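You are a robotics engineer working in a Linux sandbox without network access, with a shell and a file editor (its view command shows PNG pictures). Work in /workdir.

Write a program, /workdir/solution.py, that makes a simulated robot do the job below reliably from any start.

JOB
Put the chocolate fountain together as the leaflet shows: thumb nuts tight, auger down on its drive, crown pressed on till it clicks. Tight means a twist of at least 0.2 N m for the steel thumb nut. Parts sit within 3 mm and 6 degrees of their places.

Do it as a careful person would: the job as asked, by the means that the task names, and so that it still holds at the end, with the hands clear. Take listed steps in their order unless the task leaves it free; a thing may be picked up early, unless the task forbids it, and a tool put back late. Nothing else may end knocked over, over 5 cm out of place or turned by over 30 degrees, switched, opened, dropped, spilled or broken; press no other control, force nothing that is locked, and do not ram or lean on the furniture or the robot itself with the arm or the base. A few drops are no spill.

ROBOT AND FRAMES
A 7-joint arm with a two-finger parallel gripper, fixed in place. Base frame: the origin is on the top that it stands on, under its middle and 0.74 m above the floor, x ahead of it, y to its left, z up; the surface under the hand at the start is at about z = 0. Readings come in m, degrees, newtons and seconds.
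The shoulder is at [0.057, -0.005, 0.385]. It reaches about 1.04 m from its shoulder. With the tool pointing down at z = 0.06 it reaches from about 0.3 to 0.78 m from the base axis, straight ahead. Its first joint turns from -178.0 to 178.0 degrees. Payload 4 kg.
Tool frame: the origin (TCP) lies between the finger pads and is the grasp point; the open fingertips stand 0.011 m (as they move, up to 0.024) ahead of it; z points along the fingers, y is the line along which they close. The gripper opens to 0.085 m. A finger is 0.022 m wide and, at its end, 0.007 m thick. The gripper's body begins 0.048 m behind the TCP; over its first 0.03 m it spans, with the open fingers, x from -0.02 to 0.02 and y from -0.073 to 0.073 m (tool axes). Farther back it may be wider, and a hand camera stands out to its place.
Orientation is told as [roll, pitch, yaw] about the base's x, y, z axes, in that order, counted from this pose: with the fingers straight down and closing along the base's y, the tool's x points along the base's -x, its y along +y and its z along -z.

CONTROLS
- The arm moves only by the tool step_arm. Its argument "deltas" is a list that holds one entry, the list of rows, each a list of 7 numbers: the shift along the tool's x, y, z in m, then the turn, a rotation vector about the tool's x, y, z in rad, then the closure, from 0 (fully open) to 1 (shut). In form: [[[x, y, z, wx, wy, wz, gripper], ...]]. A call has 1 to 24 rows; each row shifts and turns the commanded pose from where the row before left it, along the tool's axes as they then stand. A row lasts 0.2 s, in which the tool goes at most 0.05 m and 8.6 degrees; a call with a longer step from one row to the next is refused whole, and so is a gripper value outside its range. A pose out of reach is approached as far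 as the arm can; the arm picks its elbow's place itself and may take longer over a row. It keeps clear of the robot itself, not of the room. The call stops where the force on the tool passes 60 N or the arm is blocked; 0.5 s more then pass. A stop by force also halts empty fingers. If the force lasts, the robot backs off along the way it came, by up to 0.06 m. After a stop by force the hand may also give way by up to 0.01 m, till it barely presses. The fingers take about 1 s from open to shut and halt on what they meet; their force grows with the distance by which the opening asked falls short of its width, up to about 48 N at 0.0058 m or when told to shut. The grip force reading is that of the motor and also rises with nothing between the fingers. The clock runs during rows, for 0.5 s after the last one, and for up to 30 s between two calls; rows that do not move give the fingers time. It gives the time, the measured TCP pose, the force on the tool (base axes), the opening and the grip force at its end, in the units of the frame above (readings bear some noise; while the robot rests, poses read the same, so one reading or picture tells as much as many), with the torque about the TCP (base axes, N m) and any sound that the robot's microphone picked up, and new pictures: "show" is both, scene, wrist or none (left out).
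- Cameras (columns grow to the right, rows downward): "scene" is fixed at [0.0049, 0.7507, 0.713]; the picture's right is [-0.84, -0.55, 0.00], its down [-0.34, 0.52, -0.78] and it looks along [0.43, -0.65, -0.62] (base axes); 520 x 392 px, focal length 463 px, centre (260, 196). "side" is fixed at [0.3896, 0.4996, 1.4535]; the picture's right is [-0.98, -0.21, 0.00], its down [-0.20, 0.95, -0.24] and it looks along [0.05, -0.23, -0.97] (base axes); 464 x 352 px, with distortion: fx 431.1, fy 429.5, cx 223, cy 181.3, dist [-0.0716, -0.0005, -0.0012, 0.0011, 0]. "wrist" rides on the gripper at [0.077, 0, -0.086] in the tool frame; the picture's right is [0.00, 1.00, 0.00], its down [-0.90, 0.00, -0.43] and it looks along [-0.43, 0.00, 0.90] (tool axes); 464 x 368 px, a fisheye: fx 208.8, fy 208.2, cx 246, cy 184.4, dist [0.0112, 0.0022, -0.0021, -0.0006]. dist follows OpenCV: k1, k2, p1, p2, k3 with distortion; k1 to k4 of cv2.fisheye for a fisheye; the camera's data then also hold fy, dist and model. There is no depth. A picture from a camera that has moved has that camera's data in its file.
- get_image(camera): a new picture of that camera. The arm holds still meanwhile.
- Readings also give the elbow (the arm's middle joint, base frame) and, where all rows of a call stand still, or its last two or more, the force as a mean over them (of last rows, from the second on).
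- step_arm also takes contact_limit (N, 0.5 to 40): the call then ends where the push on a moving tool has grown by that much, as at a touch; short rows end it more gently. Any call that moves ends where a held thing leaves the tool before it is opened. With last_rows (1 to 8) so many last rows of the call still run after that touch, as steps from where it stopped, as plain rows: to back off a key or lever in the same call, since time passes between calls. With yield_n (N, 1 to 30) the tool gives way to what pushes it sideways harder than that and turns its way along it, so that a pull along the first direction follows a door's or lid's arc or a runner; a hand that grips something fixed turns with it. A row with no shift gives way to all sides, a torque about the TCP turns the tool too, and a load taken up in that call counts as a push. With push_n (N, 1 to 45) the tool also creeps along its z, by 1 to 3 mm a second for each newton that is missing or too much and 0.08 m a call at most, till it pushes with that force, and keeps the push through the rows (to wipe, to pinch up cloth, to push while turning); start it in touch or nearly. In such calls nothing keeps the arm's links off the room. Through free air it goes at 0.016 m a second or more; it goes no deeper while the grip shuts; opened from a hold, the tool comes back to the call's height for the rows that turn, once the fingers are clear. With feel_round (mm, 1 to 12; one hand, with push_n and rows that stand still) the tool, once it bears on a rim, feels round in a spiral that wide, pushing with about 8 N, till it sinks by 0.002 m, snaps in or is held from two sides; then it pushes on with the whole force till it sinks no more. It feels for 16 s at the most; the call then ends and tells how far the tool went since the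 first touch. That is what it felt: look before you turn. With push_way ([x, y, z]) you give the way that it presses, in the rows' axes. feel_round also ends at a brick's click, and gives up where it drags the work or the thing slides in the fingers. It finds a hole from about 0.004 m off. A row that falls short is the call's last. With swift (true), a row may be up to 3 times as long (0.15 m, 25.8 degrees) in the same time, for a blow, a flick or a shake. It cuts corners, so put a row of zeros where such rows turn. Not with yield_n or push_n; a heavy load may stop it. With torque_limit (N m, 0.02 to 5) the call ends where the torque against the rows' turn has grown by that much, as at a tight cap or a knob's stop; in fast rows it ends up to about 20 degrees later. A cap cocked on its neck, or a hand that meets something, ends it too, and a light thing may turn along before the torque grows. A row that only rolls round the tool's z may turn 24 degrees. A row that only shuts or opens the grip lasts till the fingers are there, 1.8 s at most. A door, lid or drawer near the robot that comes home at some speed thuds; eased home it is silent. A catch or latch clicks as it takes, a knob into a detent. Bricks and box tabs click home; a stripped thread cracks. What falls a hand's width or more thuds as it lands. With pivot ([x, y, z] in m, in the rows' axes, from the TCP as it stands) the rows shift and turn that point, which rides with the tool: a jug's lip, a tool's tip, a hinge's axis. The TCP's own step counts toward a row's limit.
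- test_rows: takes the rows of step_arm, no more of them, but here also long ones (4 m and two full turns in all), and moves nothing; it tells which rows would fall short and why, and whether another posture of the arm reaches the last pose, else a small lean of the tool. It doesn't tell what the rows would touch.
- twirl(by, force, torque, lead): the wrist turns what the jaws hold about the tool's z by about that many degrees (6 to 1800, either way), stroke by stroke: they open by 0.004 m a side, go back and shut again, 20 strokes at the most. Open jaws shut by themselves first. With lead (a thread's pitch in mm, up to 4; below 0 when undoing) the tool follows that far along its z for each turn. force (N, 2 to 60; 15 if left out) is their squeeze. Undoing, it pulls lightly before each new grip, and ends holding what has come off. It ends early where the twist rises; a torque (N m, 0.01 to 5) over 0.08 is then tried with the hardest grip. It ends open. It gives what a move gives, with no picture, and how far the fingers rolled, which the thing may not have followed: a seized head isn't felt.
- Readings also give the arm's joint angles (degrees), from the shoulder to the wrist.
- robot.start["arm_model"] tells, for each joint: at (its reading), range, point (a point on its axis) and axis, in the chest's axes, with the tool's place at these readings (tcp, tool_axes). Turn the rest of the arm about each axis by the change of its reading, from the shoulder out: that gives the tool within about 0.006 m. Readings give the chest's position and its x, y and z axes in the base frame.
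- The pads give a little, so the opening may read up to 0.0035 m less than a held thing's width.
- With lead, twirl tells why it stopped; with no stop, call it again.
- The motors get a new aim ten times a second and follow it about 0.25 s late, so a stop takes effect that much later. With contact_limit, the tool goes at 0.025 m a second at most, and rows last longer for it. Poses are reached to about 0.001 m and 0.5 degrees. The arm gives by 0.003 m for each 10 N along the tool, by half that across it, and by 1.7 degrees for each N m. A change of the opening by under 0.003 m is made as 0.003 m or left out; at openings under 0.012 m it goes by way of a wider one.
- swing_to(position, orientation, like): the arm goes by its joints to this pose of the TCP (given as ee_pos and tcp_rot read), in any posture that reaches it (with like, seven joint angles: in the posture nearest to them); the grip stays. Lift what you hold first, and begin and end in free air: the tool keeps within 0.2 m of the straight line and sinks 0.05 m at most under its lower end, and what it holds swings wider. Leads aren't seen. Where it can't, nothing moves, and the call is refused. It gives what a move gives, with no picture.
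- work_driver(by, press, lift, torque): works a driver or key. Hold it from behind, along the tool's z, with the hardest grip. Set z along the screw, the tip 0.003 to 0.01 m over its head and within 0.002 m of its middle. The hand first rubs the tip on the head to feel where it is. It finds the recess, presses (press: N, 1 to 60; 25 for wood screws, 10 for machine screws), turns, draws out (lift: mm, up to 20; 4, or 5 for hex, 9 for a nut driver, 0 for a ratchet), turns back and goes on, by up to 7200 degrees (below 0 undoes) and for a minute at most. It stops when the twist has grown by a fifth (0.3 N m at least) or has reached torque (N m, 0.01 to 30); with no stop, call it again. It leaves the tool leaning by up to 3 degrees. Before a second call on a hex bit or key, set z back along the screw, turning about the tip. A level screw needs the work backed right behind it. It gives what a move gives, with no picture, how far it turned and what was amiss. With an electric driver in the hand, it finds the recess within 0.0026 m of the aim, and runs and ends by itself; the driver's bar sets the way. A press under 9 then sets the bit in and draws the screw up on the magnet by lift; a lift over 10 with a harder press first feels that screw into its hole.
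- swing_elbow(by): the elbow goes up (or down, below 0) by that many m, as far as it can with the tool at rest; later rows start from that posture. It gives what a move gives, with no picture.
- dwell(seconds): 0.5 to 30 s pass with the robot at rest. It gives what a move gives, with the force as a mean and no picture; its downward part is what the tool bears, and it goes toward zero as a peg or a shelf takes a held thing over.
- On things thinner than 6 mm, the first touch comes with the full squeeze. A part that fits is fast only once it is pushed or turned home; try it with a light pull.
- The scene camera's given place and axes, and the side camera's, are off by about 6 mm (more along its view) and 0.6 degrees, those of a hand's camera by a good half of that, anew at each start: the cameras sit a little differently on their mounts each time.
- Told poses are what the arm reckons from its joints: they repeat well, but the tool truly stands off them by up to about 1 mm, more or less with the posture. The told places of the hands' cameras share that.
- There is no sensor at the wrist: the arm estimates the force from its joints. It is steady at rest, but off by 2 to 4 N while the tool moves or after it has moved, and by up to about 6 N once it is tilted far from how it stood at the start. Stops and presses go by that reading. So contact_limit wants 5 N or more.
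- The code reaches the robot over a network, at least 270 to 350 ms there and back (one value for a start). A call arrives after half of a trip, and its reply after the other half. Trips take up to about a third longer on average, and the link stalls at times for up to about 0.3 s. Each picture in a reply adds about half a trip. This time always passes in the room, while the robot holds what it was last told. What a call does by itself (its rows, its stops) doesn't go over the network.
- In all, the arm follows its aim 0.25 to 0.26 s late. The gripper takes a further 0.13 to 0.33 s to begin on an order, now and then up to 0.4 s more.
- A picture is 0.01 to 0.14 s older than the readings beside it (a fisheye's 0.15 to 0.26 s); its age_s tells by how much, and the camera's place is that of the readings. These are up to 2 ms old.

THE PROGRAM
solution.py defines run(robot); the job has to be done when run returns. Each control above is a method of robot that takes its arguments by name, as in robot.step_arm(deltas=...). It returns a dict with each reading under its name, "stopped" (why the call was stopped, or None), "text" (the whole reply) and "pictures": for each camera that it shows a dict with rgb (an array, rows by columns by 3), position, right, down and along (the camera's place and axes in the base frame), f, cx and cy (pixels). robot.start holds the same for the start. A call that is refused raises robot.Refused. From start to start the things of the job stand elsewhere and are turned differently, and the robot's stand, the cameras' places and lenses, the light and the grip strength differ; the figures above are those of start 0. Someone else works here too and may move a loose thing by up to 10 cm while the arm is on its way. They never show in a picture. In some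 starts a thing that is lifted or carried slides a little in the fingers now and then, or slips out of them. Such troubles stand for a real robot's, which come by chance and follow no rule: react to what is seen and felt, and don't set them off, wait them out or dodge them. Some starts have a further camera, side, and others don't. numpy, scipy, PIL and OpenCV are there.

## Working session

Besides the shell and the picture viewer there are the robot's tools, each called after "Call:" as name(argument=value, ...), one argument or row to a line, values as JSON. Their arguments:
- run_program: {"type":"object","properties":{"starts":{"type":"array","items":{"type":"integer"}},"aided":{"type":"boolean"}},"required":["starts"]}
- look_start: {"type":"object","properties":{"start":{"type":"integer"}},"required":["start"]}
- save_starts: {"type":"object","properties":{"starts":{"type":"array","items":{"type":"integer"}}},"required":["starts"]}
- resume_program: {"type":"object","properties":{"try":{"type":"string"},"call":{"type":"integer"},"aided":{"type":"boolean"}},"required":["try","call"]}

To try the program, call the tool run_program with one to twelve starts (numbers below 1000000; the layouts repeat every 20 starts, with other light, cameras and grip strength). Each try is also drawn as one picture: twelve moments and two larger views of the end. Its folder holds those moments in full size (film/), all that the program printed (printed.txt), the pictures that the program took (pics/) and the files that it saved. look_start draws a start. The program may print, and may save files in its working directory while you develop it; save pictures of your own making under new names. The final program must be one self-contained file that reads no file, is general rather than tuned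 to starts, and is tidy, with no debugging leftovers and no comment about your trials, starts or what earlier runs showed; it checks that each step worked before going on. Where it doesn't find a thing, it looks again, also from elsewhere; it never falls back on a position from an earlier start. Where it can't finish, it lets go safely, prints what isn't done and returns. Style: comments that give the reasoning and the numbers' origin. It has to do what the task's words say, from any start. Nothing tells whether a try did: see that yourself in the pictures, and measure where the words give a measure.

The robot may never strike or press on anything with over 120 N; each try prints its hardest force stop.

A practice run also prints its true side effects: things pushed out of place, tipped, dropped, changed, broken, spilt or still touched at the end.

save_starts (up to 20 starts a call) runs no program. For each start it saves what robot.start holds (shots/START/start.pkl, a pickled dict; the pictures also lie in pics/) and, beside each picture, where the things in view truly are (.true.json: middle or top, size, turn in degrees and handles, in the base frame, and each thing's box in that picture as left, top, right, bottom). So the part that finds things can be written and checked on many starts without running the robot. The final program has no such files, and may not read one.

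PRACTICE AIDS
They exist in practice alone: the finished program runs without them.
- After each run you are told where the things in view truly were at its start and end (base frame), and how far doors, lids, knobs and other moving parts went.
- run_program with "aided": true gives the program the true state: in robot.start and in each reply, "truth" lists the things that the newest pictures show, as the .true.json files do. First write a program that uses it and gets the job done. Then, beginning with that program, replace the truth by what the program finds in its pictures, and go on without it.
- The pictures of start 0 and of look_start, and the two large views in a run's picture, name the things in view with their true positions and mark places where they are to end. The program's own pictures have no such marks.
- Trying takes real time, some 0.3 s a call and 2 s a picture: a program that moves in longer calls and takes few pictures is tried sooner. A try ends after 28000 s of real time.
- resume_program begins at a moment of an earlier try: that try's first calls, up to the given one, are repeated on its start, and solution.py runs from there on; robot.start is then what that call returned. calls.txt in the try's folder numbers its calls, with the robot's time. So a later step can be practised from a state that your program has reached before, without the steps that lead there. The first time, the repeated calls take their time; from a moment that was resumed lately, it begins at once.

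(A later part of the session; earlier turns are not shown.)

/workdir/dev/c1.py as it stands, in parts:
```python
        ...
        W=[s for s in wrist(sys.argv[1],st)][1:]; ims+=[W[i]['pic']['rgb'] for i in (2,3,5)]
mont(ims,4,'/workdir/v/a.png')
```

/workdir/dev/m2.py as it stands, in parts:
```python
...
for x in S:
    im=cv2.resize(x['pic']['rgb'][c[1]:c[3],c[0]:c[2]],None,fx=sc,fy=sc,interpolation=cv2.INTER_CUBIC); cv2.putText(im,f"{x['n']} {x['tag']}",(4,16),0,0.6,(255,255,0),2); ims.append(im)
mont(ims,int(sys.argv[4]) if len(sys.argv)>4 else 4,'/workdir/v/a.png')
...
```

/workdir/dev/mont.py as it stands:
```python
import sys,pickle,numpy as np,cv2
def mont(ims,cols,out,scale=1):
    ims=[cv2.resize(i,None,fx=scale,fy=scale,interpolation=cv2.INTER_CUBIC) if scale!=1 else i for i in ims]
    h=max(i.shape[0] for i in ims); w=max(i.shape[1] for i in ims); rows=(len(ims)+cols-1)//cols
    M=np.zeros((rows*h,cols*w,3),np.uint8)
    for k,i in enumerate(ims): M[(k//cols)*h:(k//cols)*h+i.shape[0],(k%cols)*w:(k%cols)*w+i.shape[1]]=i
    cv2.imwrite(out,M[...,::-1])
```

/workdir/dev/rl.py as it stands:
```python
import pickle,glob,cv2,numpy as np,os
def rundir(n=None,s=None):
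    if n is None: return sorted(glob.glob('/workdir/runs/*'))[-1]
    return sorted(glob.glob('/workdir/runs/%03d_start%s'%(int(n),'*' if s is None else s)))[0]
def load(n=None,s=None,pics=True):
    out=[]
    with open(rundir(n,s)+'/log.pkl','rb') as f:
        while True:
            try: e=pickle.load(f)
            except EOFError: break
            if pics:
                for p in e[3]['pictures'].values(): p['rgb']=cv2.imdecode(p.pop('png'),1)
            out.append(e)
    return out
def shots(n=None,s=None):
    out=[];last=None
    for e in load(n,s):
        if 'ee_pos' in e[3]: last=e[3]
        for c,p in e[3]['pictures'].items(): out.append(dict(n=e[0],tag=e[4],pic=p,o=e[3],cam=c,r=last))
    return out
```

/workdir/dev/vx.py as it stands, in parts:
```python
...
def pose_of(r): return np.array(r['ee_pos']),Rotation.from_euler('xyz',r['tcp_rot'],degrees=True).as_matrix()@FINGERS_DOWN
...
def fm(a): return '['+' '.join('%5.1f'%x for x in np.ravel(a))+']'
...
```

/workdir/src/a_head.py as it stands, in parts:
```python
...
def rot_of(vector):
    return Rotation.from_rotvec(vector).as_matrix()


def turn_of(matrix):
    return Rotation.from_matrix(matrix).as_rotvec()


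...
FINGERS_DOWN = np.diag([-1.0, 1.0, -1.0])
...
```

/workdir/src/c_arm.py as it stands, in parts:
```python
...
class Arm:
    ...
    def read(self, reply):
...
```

View /workdir/runs/019_start49/film.png

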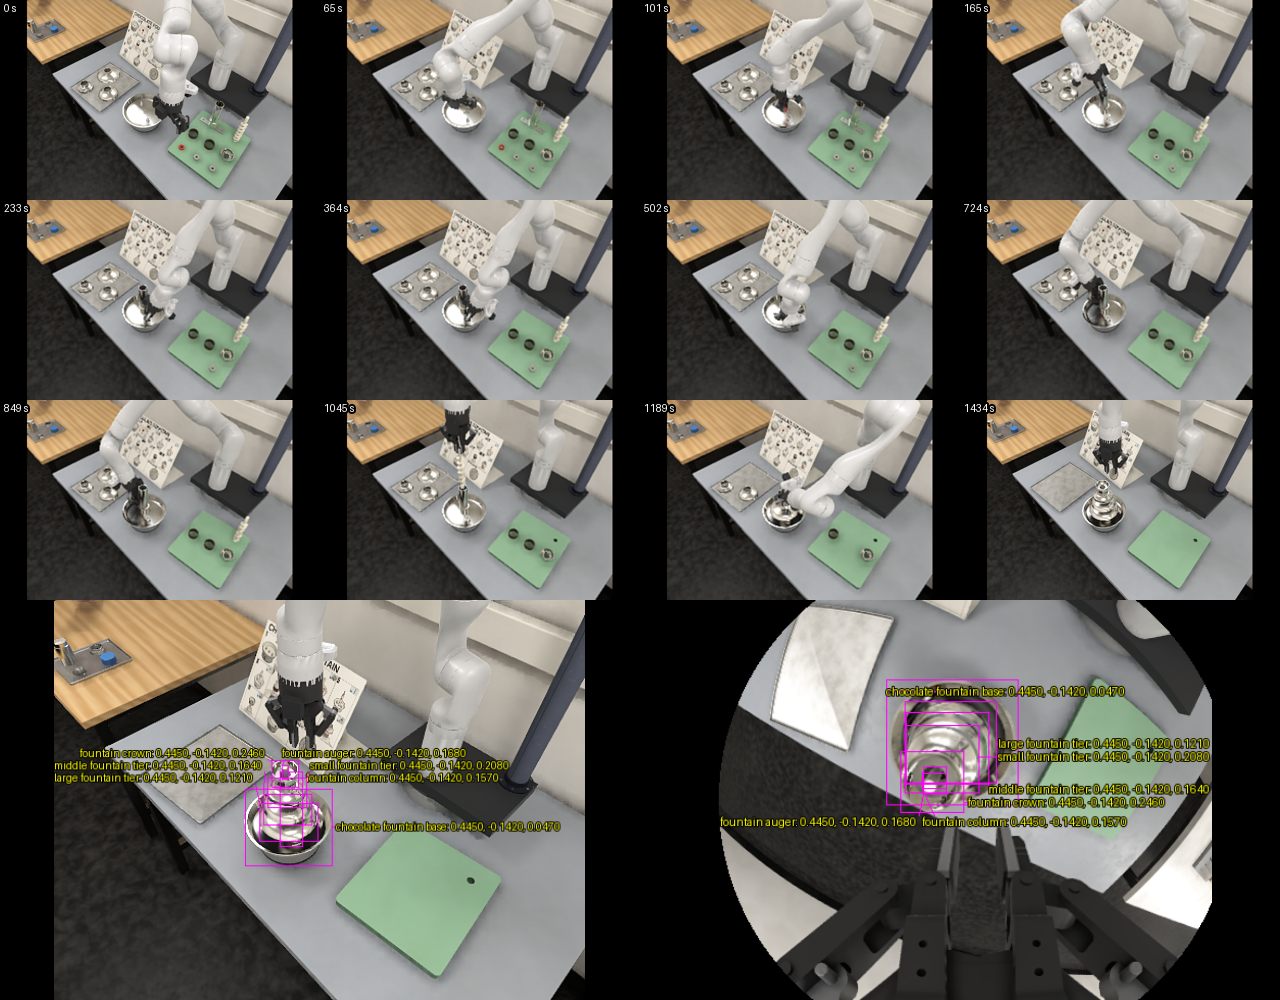

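```bash
cd /workdir
cat > dev/p.py <<'E'
import sys; sys.path.insert(0,'/workdir/dev')
from rl import *
n,s,a,b=sys.argv[1],sys.argv[2],int(sys.argv[3]),int(sys.argv[4])
for e in load(n,s,False):
    if a<=e[0]<=b:
        o=e[3]; kw=e[2]
        if 'ee_pos' not in o: print(e[0],e[1]); continue
        t=[l for l in o['text'].split('\n') if not l.startswith(('chest','elbow','joint','clock','ee_pos','tcp_rot','ft_','finger','gripper','mean','truth'))]
        k={x:v for x,v in kw.items() if x not in('deltas','position','orientation','like','push_way')}
        print(e[0],e[1][:5],len(kw['deltas'][0]) if 'deltas' in kw else '',k or '',f"t{o['clock']} p{o['ee_pos']} r{o['tcp_rot']} F{o['ft_force']} M{o['ft_torque']} g{o['finger_gap']} {o['gripper_force']}",(' | '.join(t))[:int(sys.argv[5]) if len(sys.argv)>5 else 60])
E
python3 dev/p.py 19 51 217 260 150
```

```text
217 step_ 11 {'torque_limit': 0.35} t449.6 p[0.4852, 0.3588, 0.1044] r[-0.2, -20.0, -125.6] F[-0.1, 2.0, -0.1] M[-0.07, 0.04, -0.31] g0.0248 45.4 stopped in row 2: the torque grew by the amount asked; the commanded pose is now the measured one
218 dwell  {'seconds': 0.5} t450.9 p[0.4851, 0.3588, 0.1044] r[-0.1, -19.9, -125.2] F[0.1, 0.2, 0.6] M[0.06, -0.06, -0.22] g0.0248 45.5 
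219 step_ 1  t452.3 p[0.4851, 0.3586, 0.1043] r[-0.1, -19.9, -124.9] F[0.5, -0.3, 0.2] M[0.06, 0.13, -0.17] g0.036 0.0 
220 dwell  {'seconds': 0.5} t453.6 p[0.4851, 0.3586, 0.1042] r[-0.1, -19.9, -124.9] F[0.5, -0.3, 0.2] M[0.05, 0.11, -0.15] g0.036 0.2 
221 get_image
222 step_ 1  t455.1 p[0.4851, 0.3586, 0.1042] r[-0.1, -19.9, -124.9] F[0.6, -0.3, 0.3] M[0.05, 0.14, -0.16] g0.036 0.1 
223 get_image
224 step_ 2  t458.4 p[0.4843, 0.3578, 0.1033] r[-0.1, -19.9, -124.9] F[0.8, 0.4, 1.7] M[-0.2, 0.19, -0.05] g0.0248 46.5 
225 step_ 11 {'torque_limit': 0.35} t459.5 p[0.4843, 0.3576, 0.1032] r[0.0, -20.1, -126.6] F[0.6, 0.7, -0.8] M[-0.01, 0.21, -0.43] g0.0248 46.5 stopped in row 2: the torque grew by the amount asked; the commanded pose is now the measured one
226 dwell  {'seconds': 0.5} t460.9 p[0.4843, 0.3576, 0.1032] r[0.0, -20.0, -126.2] F[0.1, 0.2, -0.7] M[-0.11, -0.15, -0.14] g0.0248 46.6 
227 step_ 1  t462.3 p[0.4842, 0.3576, 0.1031] r[0.0, -20.0, -126.2] F[0.2, 0.5, -0.8] M[-0.06, 0.13, -0.07] g0.036 0.0 
228 dwell  {'seconds': 0.5} t463.6 p[0.4843, 0.3577, 0.1032] r[0.0, -20.0, -126.2] F[0.2, 0.3, -0.8] M[-0.04, 0.12, -0.08] g0.036 0.2 
229 step_ 1  t464.6 p[0.4846, 0.3589, 0.1042] r[0.0, -20.0, -125.2] F[0.7, 0.3, 0.5] M[-0.04, 0.07, -0.1] g0.036 0.1 
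230 step_ 2  t467.0 p[0.4842, 0.3582, 0.1036] r[0.0, -20.1, -125.1] F[1.1, -0.1, -0.4] M[-0.05, 0.17, -0.26] g0.0252 46.2 
231 step_ 11 {'torque_limit': 0.35} t468.1 p[0.4851, 0.3582, 0.1035] r[0.1, -20.2, -128.1] F[0.6, 1.5, -0.4] M[-0.29, 0.13, -0.28] g0.0248 46.4 stopped in row 2: the torque grew by the amount asked; the commanded pose is now the measured one
232 dwell  {'seconds': 0.5} t469.4 p[0.485, 0.3582, 0.1036] r[0.2, -20.0, -127.8] F[2.1, 2.7, -0.6] M[-0.3, 0.15, -0.03] g0.0248 46.0 
233 step_ 1  t470.9 p[0.4846, 0.3579, 0.1036] r[0.2, -20.0, -127.8] F[-0.9, 1.3, -1.4] M[-0.26, 0.06, 0.11] g0.036 0.1 
234 dwell  {'seconds': 0.5} t472.2 p[0.4846, 0.358, 0.1036] r[0.2, -20.0, -127.8] F[-0.9, 1.3, -1.4] M[-0.26, 0.07, 0.11] g0.036 0.0 
235 step_ 1  t473.2 p[0.4834, 0.358, 0.1032] r[0.2, -20.0, -125.1] F[-0.9, 0.3, -0.1] M[-0.04, 0.11, -0.02] g0.036 0.1 
236 step_ 2  t475.7 p[0.4839, 0.3573, 0.1034] r[0.1, -20.0, -125.4] F[1.1, -2.1, -0.6] M[-0.14, 0.24, -0.22] g0.0252 45.8 
237 step_ 11 {'torque_limit': 0.35} t477.0 p[0.4844, 0.3574, 0.1034] r[0.1, -20.1, -129.4] F[1.7, 0.6, 0.2] M[-0.19, 0.09, -0.06] g0.0248 45.6 stopped in row 2: the torque grew by the amount asked; the commanded pose is now the measured one
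238 dwell  {'seconds': 0.5} t478.3 p[0.4843, 0.3574, 0.1034] r[0.2, -20.0, -129.3] F[1.8, 1.3, 0.4] M[-0.43, 0.01, 0.01] g0.0248 45.2 
239 step_ 1  t479.9 p[0.4843, 0.3574, 0.1033] r[0.2, -20.0, -129.2] F[0.2, 0.7, -0.1] M[-0.2, 0.01, -0.02] g0.036 0.2 
240 dwell  {'seconds': 0.5} t481.3 p[0.4843, 0.3574, 0.1033] r[0.2, -20.0, -129.2] F[0.2, 0.8, -0.2] M[-0.21, 0.01, -0.02] g0.036 0.1 
241 step_ 1  t482.3 p[0.4838, 0.3585, 0.1033] r[0.1, -20.1, -125.3] F[-0.8, -0.7, 0.1] M[0.13, -0.21, -0.02] g0.036 0.0 
242 step_ 2  t484.6 p[0.4846, 0.3582, 0.1035] r[0.3, -20.1, -125.7] F[-0.3, 0.1, 0.9] M[-0.06, 0.04, -0.22] g0.0252 46.1 
243 step_ 11 {'torque_limit': 0.35} t485.8 p[0.4849, 0.3578, 0.1035] r[-0.1, -20.1, -129.6] F[-0.6, 0.4, -0.5] M[-0.11, -0.04, 0.03] g0.0248 45.1 stopped in row 2: the torque grew by the amount asked; the commanded pose is now the measured one
244 dwell  {'seconds': 0.5} t487.2 p[0.4849, 0.3578, 0.1035] r[-0.1, -20.1, -129.5] F[0.0, -0.9, -0.5] M[0.12, 0.09, -0.13] g0.0248 44.7 
245 step_ 1  t488.6 p[0.4849, 0.3578, 0.1034] r[-0.1, -20.1, -129.5] F[-0.6, 0.0, -0.5] M[-0.06, -0.02, -0.05] g0.036 0.2 
246 dwell  {'seconds': 0.5} t489.9 p[0.4849, 0.3578, 0.1035] r[-0.1, -20.1, -129.5] F[-0.6, -0.1, -0.5] M[-0.06, -0.01, -0.05] g0.036 0.0 
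247 step_ 1  t491.0 p[0.4843, 0.3582, 0.1032] r[-0.1, -20.1, -125.4] F[0.4, 0.2, -0.3] M[-0.26, 0.0, 0.01] g0.036 0.0 
248 step_ 2  t493.6 p[0.4847, 0.3582, 0.1034] r[0.0, -20.1, -125.5] F[0.2, 0.4, -0.3] M[-0.25, -0.23, -0.2] g0.0252 46.0 
249 step_ 11 {'torque_limit': 0.35} t494.8 p[0.485, 0.3578, 0.1033] r[0.0, -20.2, -129.9] F[0.2, 0.8, -0.1] M[-0.16, 0.05, 0.09] g0.0252 45.0 stopped in row 2: the torque grew by the amount asked; the commanded pose is now the measured one
250 dwell  {'seconds': 0.5} t496.1 p[0.485, 0.3578, 0.1033] r[0.1, -20.2, -129.8] F[0.5, 0.1, 1.0] M[-0.3, -0.04, 0.06] g0.0252 45.2 
251 step_ 1  t497.9 p[0.485, 0.3579, 0.1032] r[0.1, -20.2, -129.8] F[0.3, 0.7, 0.1] M[-0.06, 0.03, -0.08] g0.036 0.0 
252 dwell  {'seconds': 0.5} t499.2 p[0.485, 0.3579, 0.1032] r[0.1, -20.2, -129.8] F[0.4, 0.7, 0.0] M[-0.07, 0.05, -0.08] g0.036 0.0 
253 step_ 1  t500.3 p[0.4842, 0.3581, 0.1038] r[0.2, -19.8, -125.3] F[-0.5, 0.6, -0.2] M[-0.03, 0.0, -0.06] g0.036 0.0 
254 step_ 2  t502.6 p[0.4845, 0.3581, 0.104] r[0.3, -19.8, -125.9] F[-0.4, 0.7, 0.8] M[-0.04, 0.07, -0.2] g0.0252 46.4 
255 step_ 11 {'torque_limit': 0.35} t503.9 p[0.4851, 0.3581, 0.1038] r[0.2, -19.9, -129.8] F[0.6, 0.2, -0.4] M[0.03, 0.11, -0.22] g0.0252 45.7 stopped in row 2: the torque grew by the amount asked; the commanded pose is now the measured one
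256 dwell  {'seconds': 0.5} t505.3 p[0.4851, 0.3581, 0.1038] r[0.2, -19.9, -129.7] F[0.6, -0.3, 0.7] M[-0.23, -0.03, -0.15] g0.0252 44.8 
257 step_ 1  t506.7 p[0.485, 0.3582, 0.1038] r[0.2, -19.9, -129.7] F[0.1, 0.6, -0.4] M[-0.17, -0.02, -0.13] g0.036 0.1 
258 dwell  {'seconds': 0.5} t508.1 p[0.4851, 0.3581, 0.1038] r[0.2, -19.9, -129.7] F[0.1, 0.6, -0.3] M[-0.16, -0.03, -0.12] g0.036 0.2 
259 get_image
260 step_ 1  t509.6 p[0.4842, 0.3585, 0.1035] r[0.2, -19.9, -125.7] F[1.0, -0.7, -0.6] M[0.06, 0.12, 0.03] g0.036 0.0 
```

```bash
cd /workdir && cat > dev/tt.py <<'E'
import sys; sys.path.insert(0,'/workdir/dev')
from rl import *
# tt.py run start a b substr : truth of things
n,s,a,b=sys.argv[1],sys.argv[2],int(sys.argv[3]),int(sys.argv[4]); last=None
for e in load(n,s,False):
    if a<=e[0]<=b and e[3].get('truth'):
        l=' ; '.join(f"{t['name'][-9:]} {t['centre']} y{t['yaw']} z{t['foot_top_z']}"+''.join(f' {k}={t[k]}' for k in t if k in('tilt','tilted','lean')) for t in e[3]['truth'] if any(k in t['name'] for k in sys.argv[5].split(',')))
        if l!=last: print(e[0],l)
        last=l
E
python3 dev/tt.py 19 51 190 370 nut,base | cut -c1-200 | head -30; python3 - <<'E'
import sys; sys.path.insert(0,'/workdir/dev')
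from rl import *
L=load(19,51,False)
print([t for t in L[223][3]['truth'] if 'nut' in t['name']][0])
print(L[223][3].keys())
E
```

```text
190 tain base [0.43, 0.345, 0.047] y10.0 z[0.0, 0.093] tilt=0 ; thumb nut [0.15, 0.438, 0.028] y177.0 z[0.02, 0.035] tilt=0 ; thumb nut [0.481, 0.353, 0.085] y-148.0 z[0.077, 0.092] tilt=0
195 tain base [0.43, 0.345, 0.047] y10.0 z[0.0, 0.093] tilt=0 ; thumb nut [0.15, 0.438, 0.028] y177.0 z[0.02, 0.035] tilt=0 ; thumb nut [0.481, 0.353, 0.085] y122.0 z[0.077, 0.092] tilt=0
196 tain base [0.43, 0.345, 0.047] y10.0 z[0.0, 0.093] tilt=0 ; thumb nut [0.15, 0.438, 0.028] y177.0 z[0.02, 0.035] tilt=0 ; thumb nut [0.481, 0.353, 0.085] y121.0 z[0.077, 0.092] tilt=0
199 tain base [0.43, 0.345, 0.047] y10.0 z[0.0, 0.093] tilt=0 ; thumb nut [0.15, 0.438, 0.028] y177.0 z[0.02, 0.035] tilt=0 ; thumb nut [0.481, 0.353, 0.084] y31.0 z[0.077, 0.092] tilt=0
202 tain base [0.43, 0.345, 0.047] y10.0 z[0.0, 0.093] tilt=0 ; thumb nut [0.15, 0.438, 0.028] y177.0 z[0.02, 0.035] tilt=0 ; thumb nut [0.481, 0.353, 0.084] y32.0 z[0.077, 0.092] tilt=0
203 tain base [0.43, 0.345, 0.047] y10.0 z[0.0, 0.093] tilt=0 ; thumb nut [0.15, 0.438, 0.028] y177.0 z[0.02, 0.035] tilt=0 ; thumb nut [0.481, 0.353, 0.084] y-59.0 z[0.077, 0.092] tilt=0
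206 tain base [0.43, 0.345, 0.047] y10.0 z[0.0, 0.093] tilt=0 ; thumb nut [0.15, 0.438, 0.028] y177.0 z[0.02, 0.035] tilt=0 ; thumb nut [0.481, 0.353, 0.084] y-58.0 z[0.077, 0.092] tilt=0
207 tain base [0.43, 0.345, 0.047] y10.0 z[0.0, 0.093] tilt=0 ; thumb nut [0.15, 0.438, 0.028] y177.0 z[0.02, 0.035] tilt=0 ; thumb nut [0.481, 0.353, 0.084] y-149.0 z[0.076, 0.091] tilt=0
208 tain base [0.43, 0.345, 0.047] y10.0 z[0.0, 0.093] tilt=0 ; thumb nut [0.15, 0.438, 0.028] y177.0 z[0.02, 0.035] tilt=0 ; thumb nut [0.481, 0.353, 0.084] y-148.0 z[0.076, 0.091] tilt=0
211 tain base [0.43, 0.345, 0.047] y10.0 z[0.0, 0.093] tilt=0 ; thumb nut [0.15, 0.438, 0.028] y177.0 z[0.02, 0.035] tilt=0 ; thumb nut [0.481, 0.353, 0.083] y125.0 z[0.076, 0.091] tilt=0
217 tain base [0.43, 0.345, 0.047] y10.0 z[0.0, 0.093] tilt=0 ; thumb nut [0.15, 0.438, 0.028] y177.0 z[0.02, 0.035] tilt=0 ; thumb nut [0.481, 0.353, 0.083] y122.0 z[0.076, 0.091] tilt=0
225 tain base [0.43, 0.345, 0.047] y10.0 z[0.0, 0.093] tilt=0 ; thumb nut [0.15, 0.438, 0.028] y177.0 z[0.02, 0.035] tilt=0 ; thumb nut [0.481, 0.353, 0.083] y120.0 z[0.076, 0.091] tilt=0
226 tain base [0.43, 0.345, 0.047] y10.0 z[0.0, 0.093] tilt=0 ; thumb nut [0.15, 0.438, 0.028] y177.0 z[0.02, 0.035] tilt=0 ; thumb nut [0.481, 0.353, 0.083] y121.0 z[0.076, 0.091] tilt=0
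231 tain base [0.43, 0.345, 0.047] y10.0 z[0.0, 0.093] tilt=0 ; thumb nut [0.15, 0.438, 0.028] y177.0 z[0.02, 0.035] tilt=0 ; thumb nut [0.481, 0.353, 0.083] y119.0 z[0.076, 0.091] tilt=0
236 tain base [0.43, 0.345, 0.047] y10.0 z[0.0, 0.093] tilt=0 ; thumb nut [0.15, 0.438, 0.028] y177.0 z[0.02, 0.035] tilt=0 ; thumb nut [0.481, 0.353, 0.083] y120.0 z[0.076, 0.091] tilt=0
237 tain base [0.43, 0.345, 0.047] y10.0 z[0.0, 0.093] tilt=0 ; thumb nut [0.15, 0.438, 0.028] y177.0 z[0.02, 0.035] tilt=0 ; thumb nut [0.481, 0.353, 0.083] y119.0 z[0.076, 0.091] tilt=0
274 tain base [0.43, 0.345, 0.047] y10.0 z[0.0, 0.093] tilt=0 ; thumb nut [0.15, 0.438, 0.028] y177.0 z[0.02, 0.035] tilt=0 ; thumb nut [0.481, 0.353, 0.083] y120.0 z[0.076, 0.091] tilt=0
275 tain base [0.43, 0.345, 0.047] y10.0 z[0.0, 0.093] tilt=0 ; thumb nut [0.15, 0.438, 0.028] y177.0 z[0.02, 0.035] tilt=0 ; thumb nut [0.481, 0.353, 0.083] y119.0 z[0.076, 0.091] tilt=0
{'name': 'steel thumb nut', 'centre': [0.15, 0.438, 0.028], 'size': [0.027, 0.027, 0.015], 'yaw': 177.0, 'tilt': 0, 'foot_top_z': [0.02, 0.035]}
dict_keys(['stopped', 'text', 'taken', 'truth', 'pictures'])
```

```bash
cd /workdir && python3 dev/p.py 19 40 115 128 200; python3 dev/tt.py 19 40 115 130 nut
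```

```text
115 get_image
116 step_ 1  t202.8 p[0.5195, -0.0522, 0.3421] r[-0.4, -14.9, -140.0] F[0.2, -1.7, 0.9] M[0.26, 0.07, -0.03] g0.0504 0.0 
117 swing   t205.9 p[0.3467, 0.2842, 0.1079] r[0.3, -20.0, -135.2] F[1.3, -2.7, 1.0] M[0.41, 0.17, -0.09] g0.0504 0.1 
118 get_image
119 step_ 2  t207.7 p[0.3472, 0.2854, 0.0876] r[0.2, -20.0, -135.2] F[2.1, -2.5, 0.4] M[0.3, 0.33, 0.04] g0.0504 0.1 
120 step_ 1  t208.7 p[0.3482, 0.2849, 0.0889] r[0.2, -20.0, -135.2] F[1.5, -2.0, 1.5] M[0.21, 0.18, 0.0] g0.0504 0.1 
121 step_ 1  t209.7 p[0.3476, 0.2849, 0.0871] r[-0.6, -20.0, -134.4] F[1.8, -0.8, 0.9] M[0.07, 0.25, -0.03] g0.0504 0.0 
122 step_ 9 {'contact_limit': 10} t212.4 p[0.3474, 0.2852, 0.0469] r[-0.6, -20.0, -134.4] F[0.8, -1.4, 0.5] M[0.13, 0.15, 0.06] g0.0504 0.1 
123 get_image
124 step_ 1  t214.9 p[0.3474, 0.2851, 0.0472] r[-0.6, -20.0, -134.4] F[0.8, -1.5, 0.9] M[0.13, 0.16, 0.06] g0.0252 41.9 
125 get_image
126 step_ 5  t217.0 p[0.3477, 0.2848, 0.0972] r[-0.6, -19.9, -134.4] F[0.6, -2.2, 0.1] M[0.23, 0.12, -0.05] g0.0143 0.0 stopped in row 5: the held thing left the tool; the commanded pose is now the measured one
127 dwell  {'seconds': 2} t219.8 p[0.3477, 0.2848, 0.0971] r[-0.6, -20.0, -134.4] F[0.4, -2.1, 0.2] M[0.17, 0.11, -0.07] g0.0143 0.2 
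128 get_image
115 thumb nut [0.342, 0.28, 0.028] y108.0 z[0.02, 0.035] tilt=0 ; thumb nut [0.317, 0.356, 0.028] y108.0 z[0.02, 0.035] tilt=0
124 thumb nut [0.342, 0.28, 0.028] y114.0 z[0.02, 0.035] tilt=1 ; thumb nut [0.317, 0.356, 0.028] y108.0 z[0.02, 0.035] tilt=0
126 thumb nut [0.349, 0.287, 0.028] y114.0 z[0.02, 0.035] tilt=0 ; thumb nut [0.317, 0.356, 0.028] y108.0 z[0.02, 0.035] tilt=0
```

```bash
cd /workdir && cat > dev/e8.py <<'E'
exec(open('/workdir/dev/vx.py').read())
def track(n,s):
    L=load(n,s,False); p,ax=pose_of(L[0][3]); out=[]
    for e in L[1:]:
        o=e[3]; kw=e[2]; p0,ax0=p,ax
        if 'ee_pos' not in o: continue
        if e[1]=='swing_to': p=np.array(kw['position']); ax=Rotation.from_euler('xyz',kw['orientation'],degrees=True).as_matrix()@FINGERS_DOWN
        elif e[1]=='step_arm':
            for r in kw['deltas'][0]: p=p+ax@r[:3]; ax=ax@rot_of(r[3:6])
        m=pose_of(o); st=bool(o['stopped']) or 'push_n' in kw
        if st: p,ax=m
        out.append((e[0],e[1],len(kw['deltas'][0]) if 'deltas' in kw else 0,1000*(p-p0),np.degrees(turn_of(ax@ax0.T)),1000*(m[0]-p),np.degrees(turn_of(m[1]@ax.T)),st,'contact_limit' in kw,o))
    return out
if __name__=='__main__':
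    for t in track(sys.argv[1],sys.argv[2]):
        if int(sys.argv[3])<=t[0]<=int(sys.argv[4]): print(t[0],t[1][:4],t[2],'cmd',fm(t[3]),fm(t[4]),' err',fm(t[5]),fm(t[6]),'STOP'*t[7],'c'*t[8])
E
python3 dev/e8.py 19 40 60 124
```

```text
60 swin 0 cmd [ 25.9 303.3  94.1] [ -6.6 -46.5 104.9]  err [  0.3  -0.6   0.3] [  0.2   0.1  -0.2]  
61 swin 0 cmd [-351.4 -130.6 -21.4] [-36.4   6.8 103.0]  err [  0.1   0.2   0.4] [ -0.0   0.0  -0.1]  
62 step 1 cmd [  0.0   0.0 -30.0] [  0.0   0.0   0.0]  err [  0.1  -0.4   0.7] [ -0.0   0.1  -0.1]  
64 step 2 cmd [ -0.8   0.1 -20.0] [  0.0   0.0   0.8]  err [ -0.8  -0.3   0.4] [ -0.0   0.1  -0.1]  
65 step 1 cmd [  0.8   0.3  -0.4] [  0.0  -0.1   0.1]  err [ -0.3  -0.5   0.4] [ -0.0   0.1  -0.3]  
66 step 1 cmd [ -0.5   0.2   0.0] [ -0.0  -0.0   0.2]  err [  0.1   0.3   0.5] [ -0.0   0.1   0.1]  
67 step 8 cmd [  0.1   0.0 -40.0] [  0.0   0.0   0.0]  err [ -0.0  -0.3   0.1] [ -0.1   0.2   0.0]  c
69 step 1 cmd [  0.0   0.0   0.0] [  0.0   0.0   0.0]  err [  0.1  -0.2   0.3] [  0.1   0.1   0.0]  
71 step 4 cmd [ -0.1  -0.0  60.0] [  0.0   0.0   0.0]  err [ -0.5  -0.5   0.4] [ -0.0   0.1   0.0]  
72 step 2 cmd [ -0.1  -0.0  60.0] [  0.0   0.0   0.0]  err [  0.2  -0.4   0.4] [ -0.0   0.1   0.0]  
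73 swin 0 cmd [317.3 -211.4 -16.6] [ -0.0   0.1  18.0]  err [  0.5  -0.5  -0.6] [  0.1   0.1  -0.3]  
75 step 2 cmd [  0.5   0.2 -23.1] [  0.1   0.1   0.4]  err [  0.6  -0.1  -0.1] [  0.0   0.0  -0.2]  
76 step 1 cmd [ -0.6   0.0   0.1] [ -0.0  -0.0   0.2]  err [ -0.4  -0.1   0.3] [  0.0   0.0   0.1]  
77 step 1 cmd [  1.0   0.1  -0.4] [  0.0   0.0  -0.3]  err [ -0.2  -0.0  -0.2] [ -0.0   0.0  -0.2]  
79 step 1 cmd [  0.0   0.0   0.0] [  0.0   0.0   0.0]  err [ -0.3  -0.0  -0.1] [ -0.0   0.0  -0.1]  c
80 step 10 cmd [ -0.3  -0.3 -10.0] [ -0.0   0.0  -0.1]  err [  0.0   0.0   0.0] [  0.0   0.0   0.0] STOP c
81 step 2 cmd [  0.0   0.0   7.0] [  0.0   0.0   0.0]  err [  0.6   0.3  -0.1] [  0.0   0.0   0.0]  
82 step 1 cmd [  1.4   0.8  -0.0] [  0.0   0.0   0.0]  err [ -0.1   0.4  -0.8] [  0.0   0.0   0.0]  
83 step 1 cmd [  0.0  -0.2   0.8] [ -0.0  -0.0   0.2]  err [  0.9   0.6  -0.2] [  0.0   0.0   0.3]  
84 step 1 cmd [ -0.9  -0.2  -0.6] [  0.0   0.0  -0.3]  err [  0.4  -0.4  -0.6] [ -0.0  -0.0   0.0]  
86 step 1 cmd [  0.8   0.8   1.8] [ -0.3   0.6   1.8]  err [  0.7   0.4  -0.5] [ -0.3   0.2   0.1]  c
87 step 11 cmd [  0.4  -0.1  -9.6] [ -0.2  -0.0   0.3]  err [  0.0   0.0   0.0] [  0.0   0.0   0.0] STOP c
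88 step 2 cmd [  0.0  -0.0   7.0] [  0.0   0.0   0.0]  err [  0.2   0.2   0.1] [  0.0   0.0   0.0]  
89 step 1 cmd [ -2.9  -1.5   0.1] [  0.0   0.0   0.0]  err [ -0.3  -0.0  -0.3] [  0.0   0.0   0.0]  
90 step 1 cmd [  0.9   0.7   0.3] [  0.2  -0.0   0.0]  err [ -0.1   0.4   0.3] [  0.3   0.0  -0.0]  
91 step 1 cmd [ -0.2  -0.4  -0.6] [ -0.3  -0.0   0.0]  err [ -0.2  -0.3  -0.4] [  0.1   0.1  -0.1]  
93 step 1 cmd [  0.0   0.0   0.0] [  0.0   0.0   0.0]  err [ -0.1  -0.2  -0.3] [  0.2   0.0  -0.1]  c
94 step 10 cmd [ -0.2   0.9  -6.4] [ -0.1  -0.1  -0.2]  err [  0.0   0.0   0.0] [  0.0   0.0   0.0] STOP c
95 step 2 cmd [ -0.0   0.0   7.0] [  0.0   0.0   0.0]  err [  0.0  -0.4  -0.2] [  0.0   0.0   0.0]  
96 step 1 cmd [  1.4   2.4  -0.0] [  0.0   0.0   0.0]  err [  0.3  -0.4  -0.2] [  0.0  -0.0   0.1]  
97 step 1 cmd [ -0.3  -0.2   0.3] [  0.4   0.1   0.0]  err [  0.4  -0.6  -0.3] [  0.0  -0.1  -0.1]  
98 step 1 cmd [ -0.1   0.2  -0.0] [ -0.0   0.1   0.2]  err [  0.3  -0.8  -0.3] [  0.1  -0.2  -0.1]  
100 step 1 cmd [ -0.4  -0.6  -0.4] [  0.5  -0.4   1.1]  err [  0.3  -0.7   0.1] [  0.1   0.2  -0.2]  c
101 step 11 cmd [ -0.1  -0.6  -6.3] [  0.2   0.3  -0.2]  err [  0.0   0.0   0.0] [  0.0   0.0   0.0] STOP c
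102 step 2 cmd [  0.1  -0.0   7.0] [  0.0   0.0   0.0]  err [  0.8   0.0  -0.2] [ -0.1  -0.1   0.0]  
103 step 1 cmd [ -0.1  -3.2  -0.1] [  0.0   0.0   0.0]  err [  0.7  -0.0  -0.2] [  0.0   0.0   0.0]  
104 step 1 cmd [ -0.2  -0.0   0.2] [ -0.1  -0.4   0.2]  err [  0.5  -0.1   0.4] [  0.1  -0.2   0.3]  
105 step 1 cmd [  0.1   0.1  -0.6] [ -0.1   0.2  -0.3]  err [ -0.1  -0.4  -1.0] [  0.2  -0.3   0.1]  
107 step 1 cmd [  0.0   0.0   0.0] [  0.0   0.0   0.0]  err [ -0.1  -0.4  -0.8] [  0.2  -0.3   0.1]  c
108 step 11 cmd [ -0.0  -0.1 -20.0] [  0.0   0.0   0.0]  err [  0.4   0.2  -0.3] [  0.3  -0.2   0.1]  c
109 step 1 cmd [  0.0   0.0   0.0] [  0.0   0.0   0.0]  err [  0.4   0.2   0.1] [  0.3  -0.2   0.1]  c
110 step 5 cmd [ -0.0   0.4  -3.0] [  0.2  -0.3   0.1]  err [  0.0   0.0   0.0] [  0.0   0.0   0.0] STOP c
111 step 1 cmd [  0.0   0.0   0.0] [  0.0   0.0   0.0]  err [  0.1  -1.0   0.2] [ -0.1  -0.1   0.0]  
112 step 6 cmd [  6.0   4.7  59.0] [  0.0   0.0   0.0]  err [  0.4  -0.2   0.3] [ -0.0  -0.1   0.0]  
114 step 2 cmd [ 25.6 -30.8  49.7] [  0.0   0.0   0.0]  err [  0.3  -0.7   0.0] [  0.0   0.0   0.0]  
116 step 1 cmd [  0.0   0.0   0.0] [  0.0   0.0   0.0]  err [  0.3  -0.3   0.1] [  0.0   0.0   0.0]  
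117 swin 0 cmd [-171.8 336.3 -234.1] [ -3.7   3.5   5.1]  err [ -0.7  -0.3  -0.0] [ -0.2  -0.2  -0.1]  
119 step 2 cmd [  0.3   0.7 -20.0] [  0.0   0.0   0.0]  err [ -0.5   0.2  -0.3] [ -0.1  -0.1  -0.1]  
120 step 1 cmd [  0.4  -0.3   0.3] [  0.1   0.1   0.1]  err [  0.1   0.0   0.7] [ -0.3  -0.3  -0.3]  
121 step 1 cmd [ -0.5   0.2  -1.0] [  0.1   0.1   0.1]  err [  0.0  -0.2  -0.1] [  0.1   0.1   0.1]  
122 step 9 cmd [ -0.2   0.2 -40.0] [  0.0   0.0   0.0]  err [  0.0  -0.1  -0.3] [  0.1   0.1   0.1]  c
124 step 1 cmd [  0.0   0.0   0.0] [  0.0   0.0   0.0]  err [  0.0  -0.2   0.0] [  0.1   0.1   0.1]  
```

```bash
cd /workdir && python3 dev/tt.py 19 40 66 112 column,base | cut -c1-170; python3 dev/tt.py 19 50 66 100 column,base | cut -c1-170; cat > dev/e9.py <<'E'
exec(open('/workdir/dev/e8.py').read().split('if __name__')[0])
A=[];B=[];Z=[]
for s in (40,49,50,51):
    T=track(19,s); ok=False
    for a,b in zip(T,T[1:]):
        if a[1]=='swing_to': ok=True
        if a[7] or b[7]: ok=False
        if ok and b[1]=='step_arm' and abs(b[9]['finger_gap']-a[9]['finger_gap'])<.001 and np.linalg.norm(b[4])<2:
            d=np.linalg.norm(b[3]); (Z if d<0.05 else A if d<2 else B).append(np.r_[a[5],a[6],b[5],b[6]])
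for n,X in (('zero',Z),('small',A),('large',B)):
    X=np.array(X); print(n,len(X),'sd',np.round(X[:,6:].std(0),2),'mean',np.round(X[:,6:].mean(0),2),'corr',np.round([np.corrcoef(X[:,i],X[:,i+6])[0,1] for i in range(6)],2))
E
python3 dev/e9.py
```

```text
66 tain base [0.485, -0.026, 0.047] y127.0 z[0.0, 0.093] tilt=0 ; in column [0.168, 0.185, 0.105] y108.0 z[0.02, 0.19] tilt=0
69 tain base [0.485, -0.026, 0.047] y127.0 z[0.0, 0.093] tilt=0 ; in column [0.168, 0.186, 0.105] y108.0 z[0.02, 0.19] tilt=0
71 tain base [0.485, -0.026, 0.047] y127.0 z[0.0, 0.093] tilt=0 ; in column [0.168, 0.185, 0.164] y105.0 z[0.079, 0.249] tilt=0
72 tain base [0.485, -0.026, 0.047] y127.0 z[0.0, 0.093] tilt=0 ; in column [0.169, 0.185, 0.224] y105.0 z[0.139, 0.309] tilt=0
73 tain base [0.485, -0.026, 0.047] y127.0 z[0.0, 0.093] tilt=0 ; in column [0.486, -0.027, 0.206] y123.0 z[0.121, 0.291] tilt=0
75 tain base [0.485, -0.026, 0.047] y127.0 z[0.0, 0.093] tilt=0 ; in column [0.487, -0.026, 0.184] y123.0 z[0.099, 0.269] tilt=0
76 tain base [0.485, -0.026, 0.047] y127.0 z[0.0, 0.093] tilt=0 ; in column [0.485, -0.026, 0.184] y124.0 z[0.099, 0.269] tilt=0
77 tain base [0.485, -0.026, 0.047] y127.0 z[0.0, 0.093] tilt=0 ; in column [0.486, -0.026, 0.183] y123.0 z[0.098, 0.268] tilt=0
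80 tain base [0.485, -0.026, 0.047] y127.0 z[0.0, 0.093] tilt=0 ; in column [0.486, -0.026, 0.173] y123.0 z[0.088, 0.258] tilt=0
81 tain base [0.485, -0.026, 0.047] y127.0 z[0.0, 0.093] tilt=0 ; in column [0.487, -0.026, 0.18] y123.0 z[0.095, 0.265] tilt=0
82 tain base [0.485, -0.026, 0.047] y127.0 z[0.0, 0.093] tilt=0 ; in column [0.488, -0.025, 0.179] y123.0 z[0.094, 0.265] tilt=0
83 tain base [0.485, -0.026, 0.047] y127.0 z[0.0, 0.093] tilt=0 ; in column [0.488, -0.025, 0.181] y124.0 z[0.096, 0.266] tilt=0
84 tain base [0.485, -0.026, 0.047] y127.0 z[0.0, 0.093] tilt=0 ; in column [0.487, -0.026, 0.18] y123.0 z[0.095, 0.265] tilt=0
86 tain base [0.485, -0.026, 0.047] y127.0 z[0.0, 0.093] tilt=0 ; in column [0.487, -0.025, 0.182] y125.0 z[0.096, 0.267] tilt=1
87 tain base [0.485, -0.026, 0.047] y127.0 z[0.0, 0.093] tilt=0 ; in column [0.487, -0.026, 0.173] y125.0 z[0.087, 0.258] tilt=1
88 tain base [0.485, -0.026, 0.047] y127.0 z[0.0, 0.093] tilt=0 ; in column [0.487, -0.026, 0.18] y125.0 z[0.095, 0.265] tilt=1
89 tain base [0.485, -0.026, 0.047] y127.0 z[0.0, 0.093] tilt=0 ; in column [0.484, -0.027, 0.18] y125.0 z[0.094, 0.265] tilt=1
90 tain base [0.485, -0.026, 0.047] y127.0 z[0.0, 0.093] tilt=0 ; in column [0.485, -0.025, 0.18] y125.0 z[0.094, 0.266] tilt=1
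91 tain base [0.485, -0.026, 0.047] y127.0 z[0.0, 0.093] tilt=0 ; in column [0.485, -0.027, 0.179] y125.0 z[0.094, 0.264] tilt=1
93 tain base [0.485, -0.026, 0.047] y127.0 z[0.0, 0.093] tilt=0 ; in column [0.485, -0.027, 0.179] y125.0 z[0.094, 0.265] tilt=1
94 tain base [0.485, -0.026, 0.047] y127.0 z[0.0, 0.093] tilt=0 ; in column [0.485, -0.027, 0.173] y125.0 z[0.087, 0.259] tilt=1
95 tain base [0.485, -0.026, 0.047] y127.0 z[0.0, 0.093] tilt=0 ; in column [0.485, -0.027, 0.18] y125.0 z[0.094, 0.266] tilt=1
96 tain base [0.485, -0.026, 0.047] y127.0 z[0.0, 0.093] tilt=0 ; in column [0.487, -0.024, 0.18] y125.0 z[0.094, 0.266] tilt=1
97 tain base [0.485, -0.026, 0.047] y127.0 z[0.0, 0.093] tilt=0 ; in column [0.486, -0.024, 0.18] y125.0 z[0.095, 0.266] tilt=1
98 tain base [0.485, -0.026, 0.047] y127.0 z[0.0, 0.093] tilt=0 ; in column [0.486, -0.024, 0.18] y125.0 z[0.095, 0.265] tilt=1
100 tain base [0.485, -0.026, 0.047] y127.0 z[0.0, 0.093] tilt=0 ; in column [0.486, -0.024, 0.18] y126.0 z[0.094, 0.266] tilt=1
101 tain base [0.485, -0.026, 0.047] y127.0 z[0.0, 0.093] tilt=0 ; in column [0.485, -0.024, 0.174] y126.0 z[0.088, 0.259] tilt=1
102 tain base [0.485, -0.026, 0.047] y127.0 z[0.0, 0.093] tilt=0 ; in column [0.486, -0.024, 0.18] y126.0 z[0.095, 0.266] tilt=1
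103 tain base [0.485, -0.026, 0.047] y127.0 z[0.0, 0.093] tilt=0 ; in column [0.486, -0.027, 0.18] y126.0 z[0.094, 0.266] tilt=1
104 tain base [0.485, -0.026, 0.047] y127.0 z[0.0, 0.093] tilt=0 ; in column [0.486, -0.027, 0.181] y127.0 z[0.096, 0.266] tilt=0
105 tain base [0.485, -0.026, 0.047] y127.0 z[0.0, 0.093] tilt=0 ; in column [0.486, -0.028, 0.179] y126.0 z[0.094, 0.265] tilt=0
107 tain base [0.485, -0.026, 0.047] y127.0 z[0.0, 0.093] tilt=0 ; in column [0.486, -0.028, 0.18] y126.0 z[0.094, 0.265] tilt=0
108 tain base [0.485, -0.026, 0.047] y127.0 z[0.0, 0.093] tilt=0 ; in column [0.486, -0.027, 0.16] y126.0 z[0.075, 0.246] tilt=0
110 tain base [0.485, -0.026, 0.047] y127.0 z[0.0, 0.093] tilt=0 ; in column [0.486, -0.027, 0.157] y126.0 z[0.072, 0.243] tilt=0
111 tain base [0.485, -0.026, 0.047] y127.0 z[0.0, 0.093] tilt=0 ; in column [0.486, -0.026, 0.157] y126.0 z[0.072, 0.242] tilt=0
66 tain base [0.418, -0.123, 0.047] y-3.0 z[0.0, 0.093] tilt=0 ; in column [0.229, 0.162, 0.105] y88.0 z[0.02, 0.19] tilt=0
70 tain base [0.418, -0.123, 0.047] y-3.0 z[0.0, 0.093] tilt=0 ; in column [0.229, 0.163, 0.105] y88.0 z[0.02, 0.19] tilt=0
72 tain base [0.418, -0.123, 0.047] y-3.0 z[0.0, 0.093] tilt=0 ; in column [0.23, 0.162, 0.166] y88.0 z[0.081, 0.251] tilt=0
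73 tain base [0.418, -0.123, 0.047] y-3.0 z[0.0, 0.093] tilt=0 ; in column [0.417, -0.123, 0.239] y-3.0 z[0.153, 0.324] tilt=1
74 tain base [0.418, -0.123, 0.047] y-3.0 z[0.0, 0.093] tilt=0 ; in column [0.418, -0.122, 0.208] y-3.0 z[0.123, 0.294] tilt=1
75 tain base [0.418, -0.123, 0.047] y-3.0 z[0.0, 0.093] tilt=0 ; in column [0.418, -0.122, 0.209] y-3.0 z[0.123, 0.294] tilt=1
76 tain base [0.418, -0.123, 0.047] y-3.0 z[0.0, 0.093] tilt=0 ; in column [0.418, -0.123, 0.183] y-4.0 z[0.097, 0.268] tilt=0
77 tain base [0.418, -0.123, 0.047] y-3.0 z[0.0, 0.093] tilt=0 ; in column [0.419, -0.122, 0.185] y-4.0 z[0.099, 0.27] tilt=0
78 tain base [0.418, -0.123, 0.047] y-3.0 z[0.0, 0.093] tilt=0 ; in column [0.418, -0.122, 0.182] y-3.0 z[0.097, 0.268] tilt=1
79 tain base [0.418, -0.123, 0.047] y-3.0 z[0.0, 0.093] tilt=0 ; in column [0.418, -0.122, 0.183] y-3.0 z[0.097, 0.268] tilt=1
81 tain base [0.418, -0.123, 0.047] y-3.0 z[0.0, 0.093] tilt=0 ; in column [0.419, -0.122, 0.173] y-3.0 z[0.087, 0.258] tilt=1
82 tain base [0.418, -0.123, 0.047] y-3.0 z[0.0, 0.093] tilt=0 ; in column [0.419, -0.122, 0.18] y-3.0 z[0.095, 0.266] tilt=1
83 tain base [0.418, -0.123, 0.047] y-3.0 z[0.0, 0.093] tilt=0 ; in column [0.42, -0.121, 0.179] y-3.0 z[0.093, 0.265] tilt=1
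84 tain base [0.418, -0.123, 0.047] y-3.0 z[0.0, 0.093] tilt=0 ; in column [0.421, -0.122, 0.181] y-4.0 z[0.095, 0.266] tilt=0
85 tain base [0.418, -0.123, 0.047] y-3.0 z[0.0, 0.093] tilt=0 ; in column [0.42, -0.123, 0.18] y-4.0 z[0.095, 0.265] tilt=0
86 tain base [0.418, -0.123, 0.047] y-3.0 z[0.0, 0.093] tilt=0 ; in column [0.42, -0.122, 0.18] y-4.0 z[0.095, 0.265] tilt=0
88 tain base [0.418, -0.123, 0.047] y-3.0 z[0.0, 0.093] tilt=0 ; in column [0.42, -0.122, 0.173] y-4.0 z[0.087, 0.258] tilt=0
89 tain base [0.418, -0.123, 0.047] y-3.0 z[0.0, 0.093] tilt=0 ; in column [0.42, -0.123, 0.18] y-4.0 z[0.095, 0.265] tilt=0
90 tain base [0.418, -0.123, 0.047] y-3.0 z[0.0, 0.093] tilt=0 ; in column [0.417, -0.124, 0.18] y-4.0 z[0.095, 0.265] tilt=0
91 tain base [0.418, -0.123, 0.047] y-3.0 z[0.0, 0.093] tilt=0 ; in column [0.418, -0.124, 0.179] y-4.0 z[0.094, 0.265] tilt=0
92 tain base [0.418, -0.123, 0.047] y-3.0 z[0.0, 0.093] tilt=0 ; in column [0.417, -0.123, 0.18] y-4.0 z[0.094, 0.265] tilt=0
95 tain base [0.418, -0.123, 0.047] y-3.0 z[0.0, 0.093] tilt=0 ; in column [0.418, -0.123, 0.16] y-3.0 z[0.075, 0.245] tilt=0
97 tain base [0.418, -0.123, 0.047] y-3.0 z[0.0, 0.093] tilt=0 ; in column [0.418, -0.123, 0.157] y-3.0 z[0.072, 0.242] tilt=0
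zero 24 sd [0.24 0.34 0.22 0.13 0.13 0.15] mean [-0.04 -0.1  -0.05 -0.    0.02 -0.03] corr [0.85 0.96 0.26 0.96 0.96 0.96]
small 74 sd [0.32 0.39 0.7  0.14 0.15 0.17] mean [-0.02 -0.16  0.08 -0.01  0.   -0.01] corr [0.3  0.42 0.72 0.09 0.18 0.17]
large 135 sd [0.42 0.42 0.76 0.12 0.13 0.15] mean [-0.11 -0.23  0.08 -0.01  0.02 -0.01] corr [0.27 0.3  0.4  0.7  0.74 0.78]
```

```bash
cd /workdir && cat > dev/m3.py <<'E'
import sys; sys.path.insert(0,'/workdir/dev')
from rl import *; from mont import mont
# m3.py run start 'n,n,n-m' [cols] [crop] [scale]
n,s=sys.argv[1],sys.argv[2]; N=[]
for t in sys.argv[3].split(','):
    a=t.split('-'); N+=range(int(a[0]),int(a[-1])+1)
S=[x for x in shots(n,s) if x['n'] in N]
c=[int(v) for v in sys.argv[5].split(',')] if len(sys.argv)>5 else [126,90,366,310]
sc=float(sys.argv[6]) if len(sys.argv)>6 else 1.6
ims=[]
for x in S:
    im=x['pic']['rgb']
    im=cv2.resize(im[c[1]:c[3],c[0]:c[2]],None,fx=sc,fy=sc,interpolation=cv2.INTER_CUBIC) if x['cam']=='wrist' else im.copy()
    cv2.putText(im,f"{x['n']} {x['tag']}",(4,16),0,0.6,(255,255,0),2); ims.append(im)
mont(ims,int(sys.argv[4]) if len(sys.argv)>4 else 4,'/workdir/v/a.png')
print(len(S))
E
python3 dev/m3.py 19 49 527-535,547,551,559-561,578,582,603,607,629,749,753 4 136,70,356,290 1.6
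```

```text
14
```

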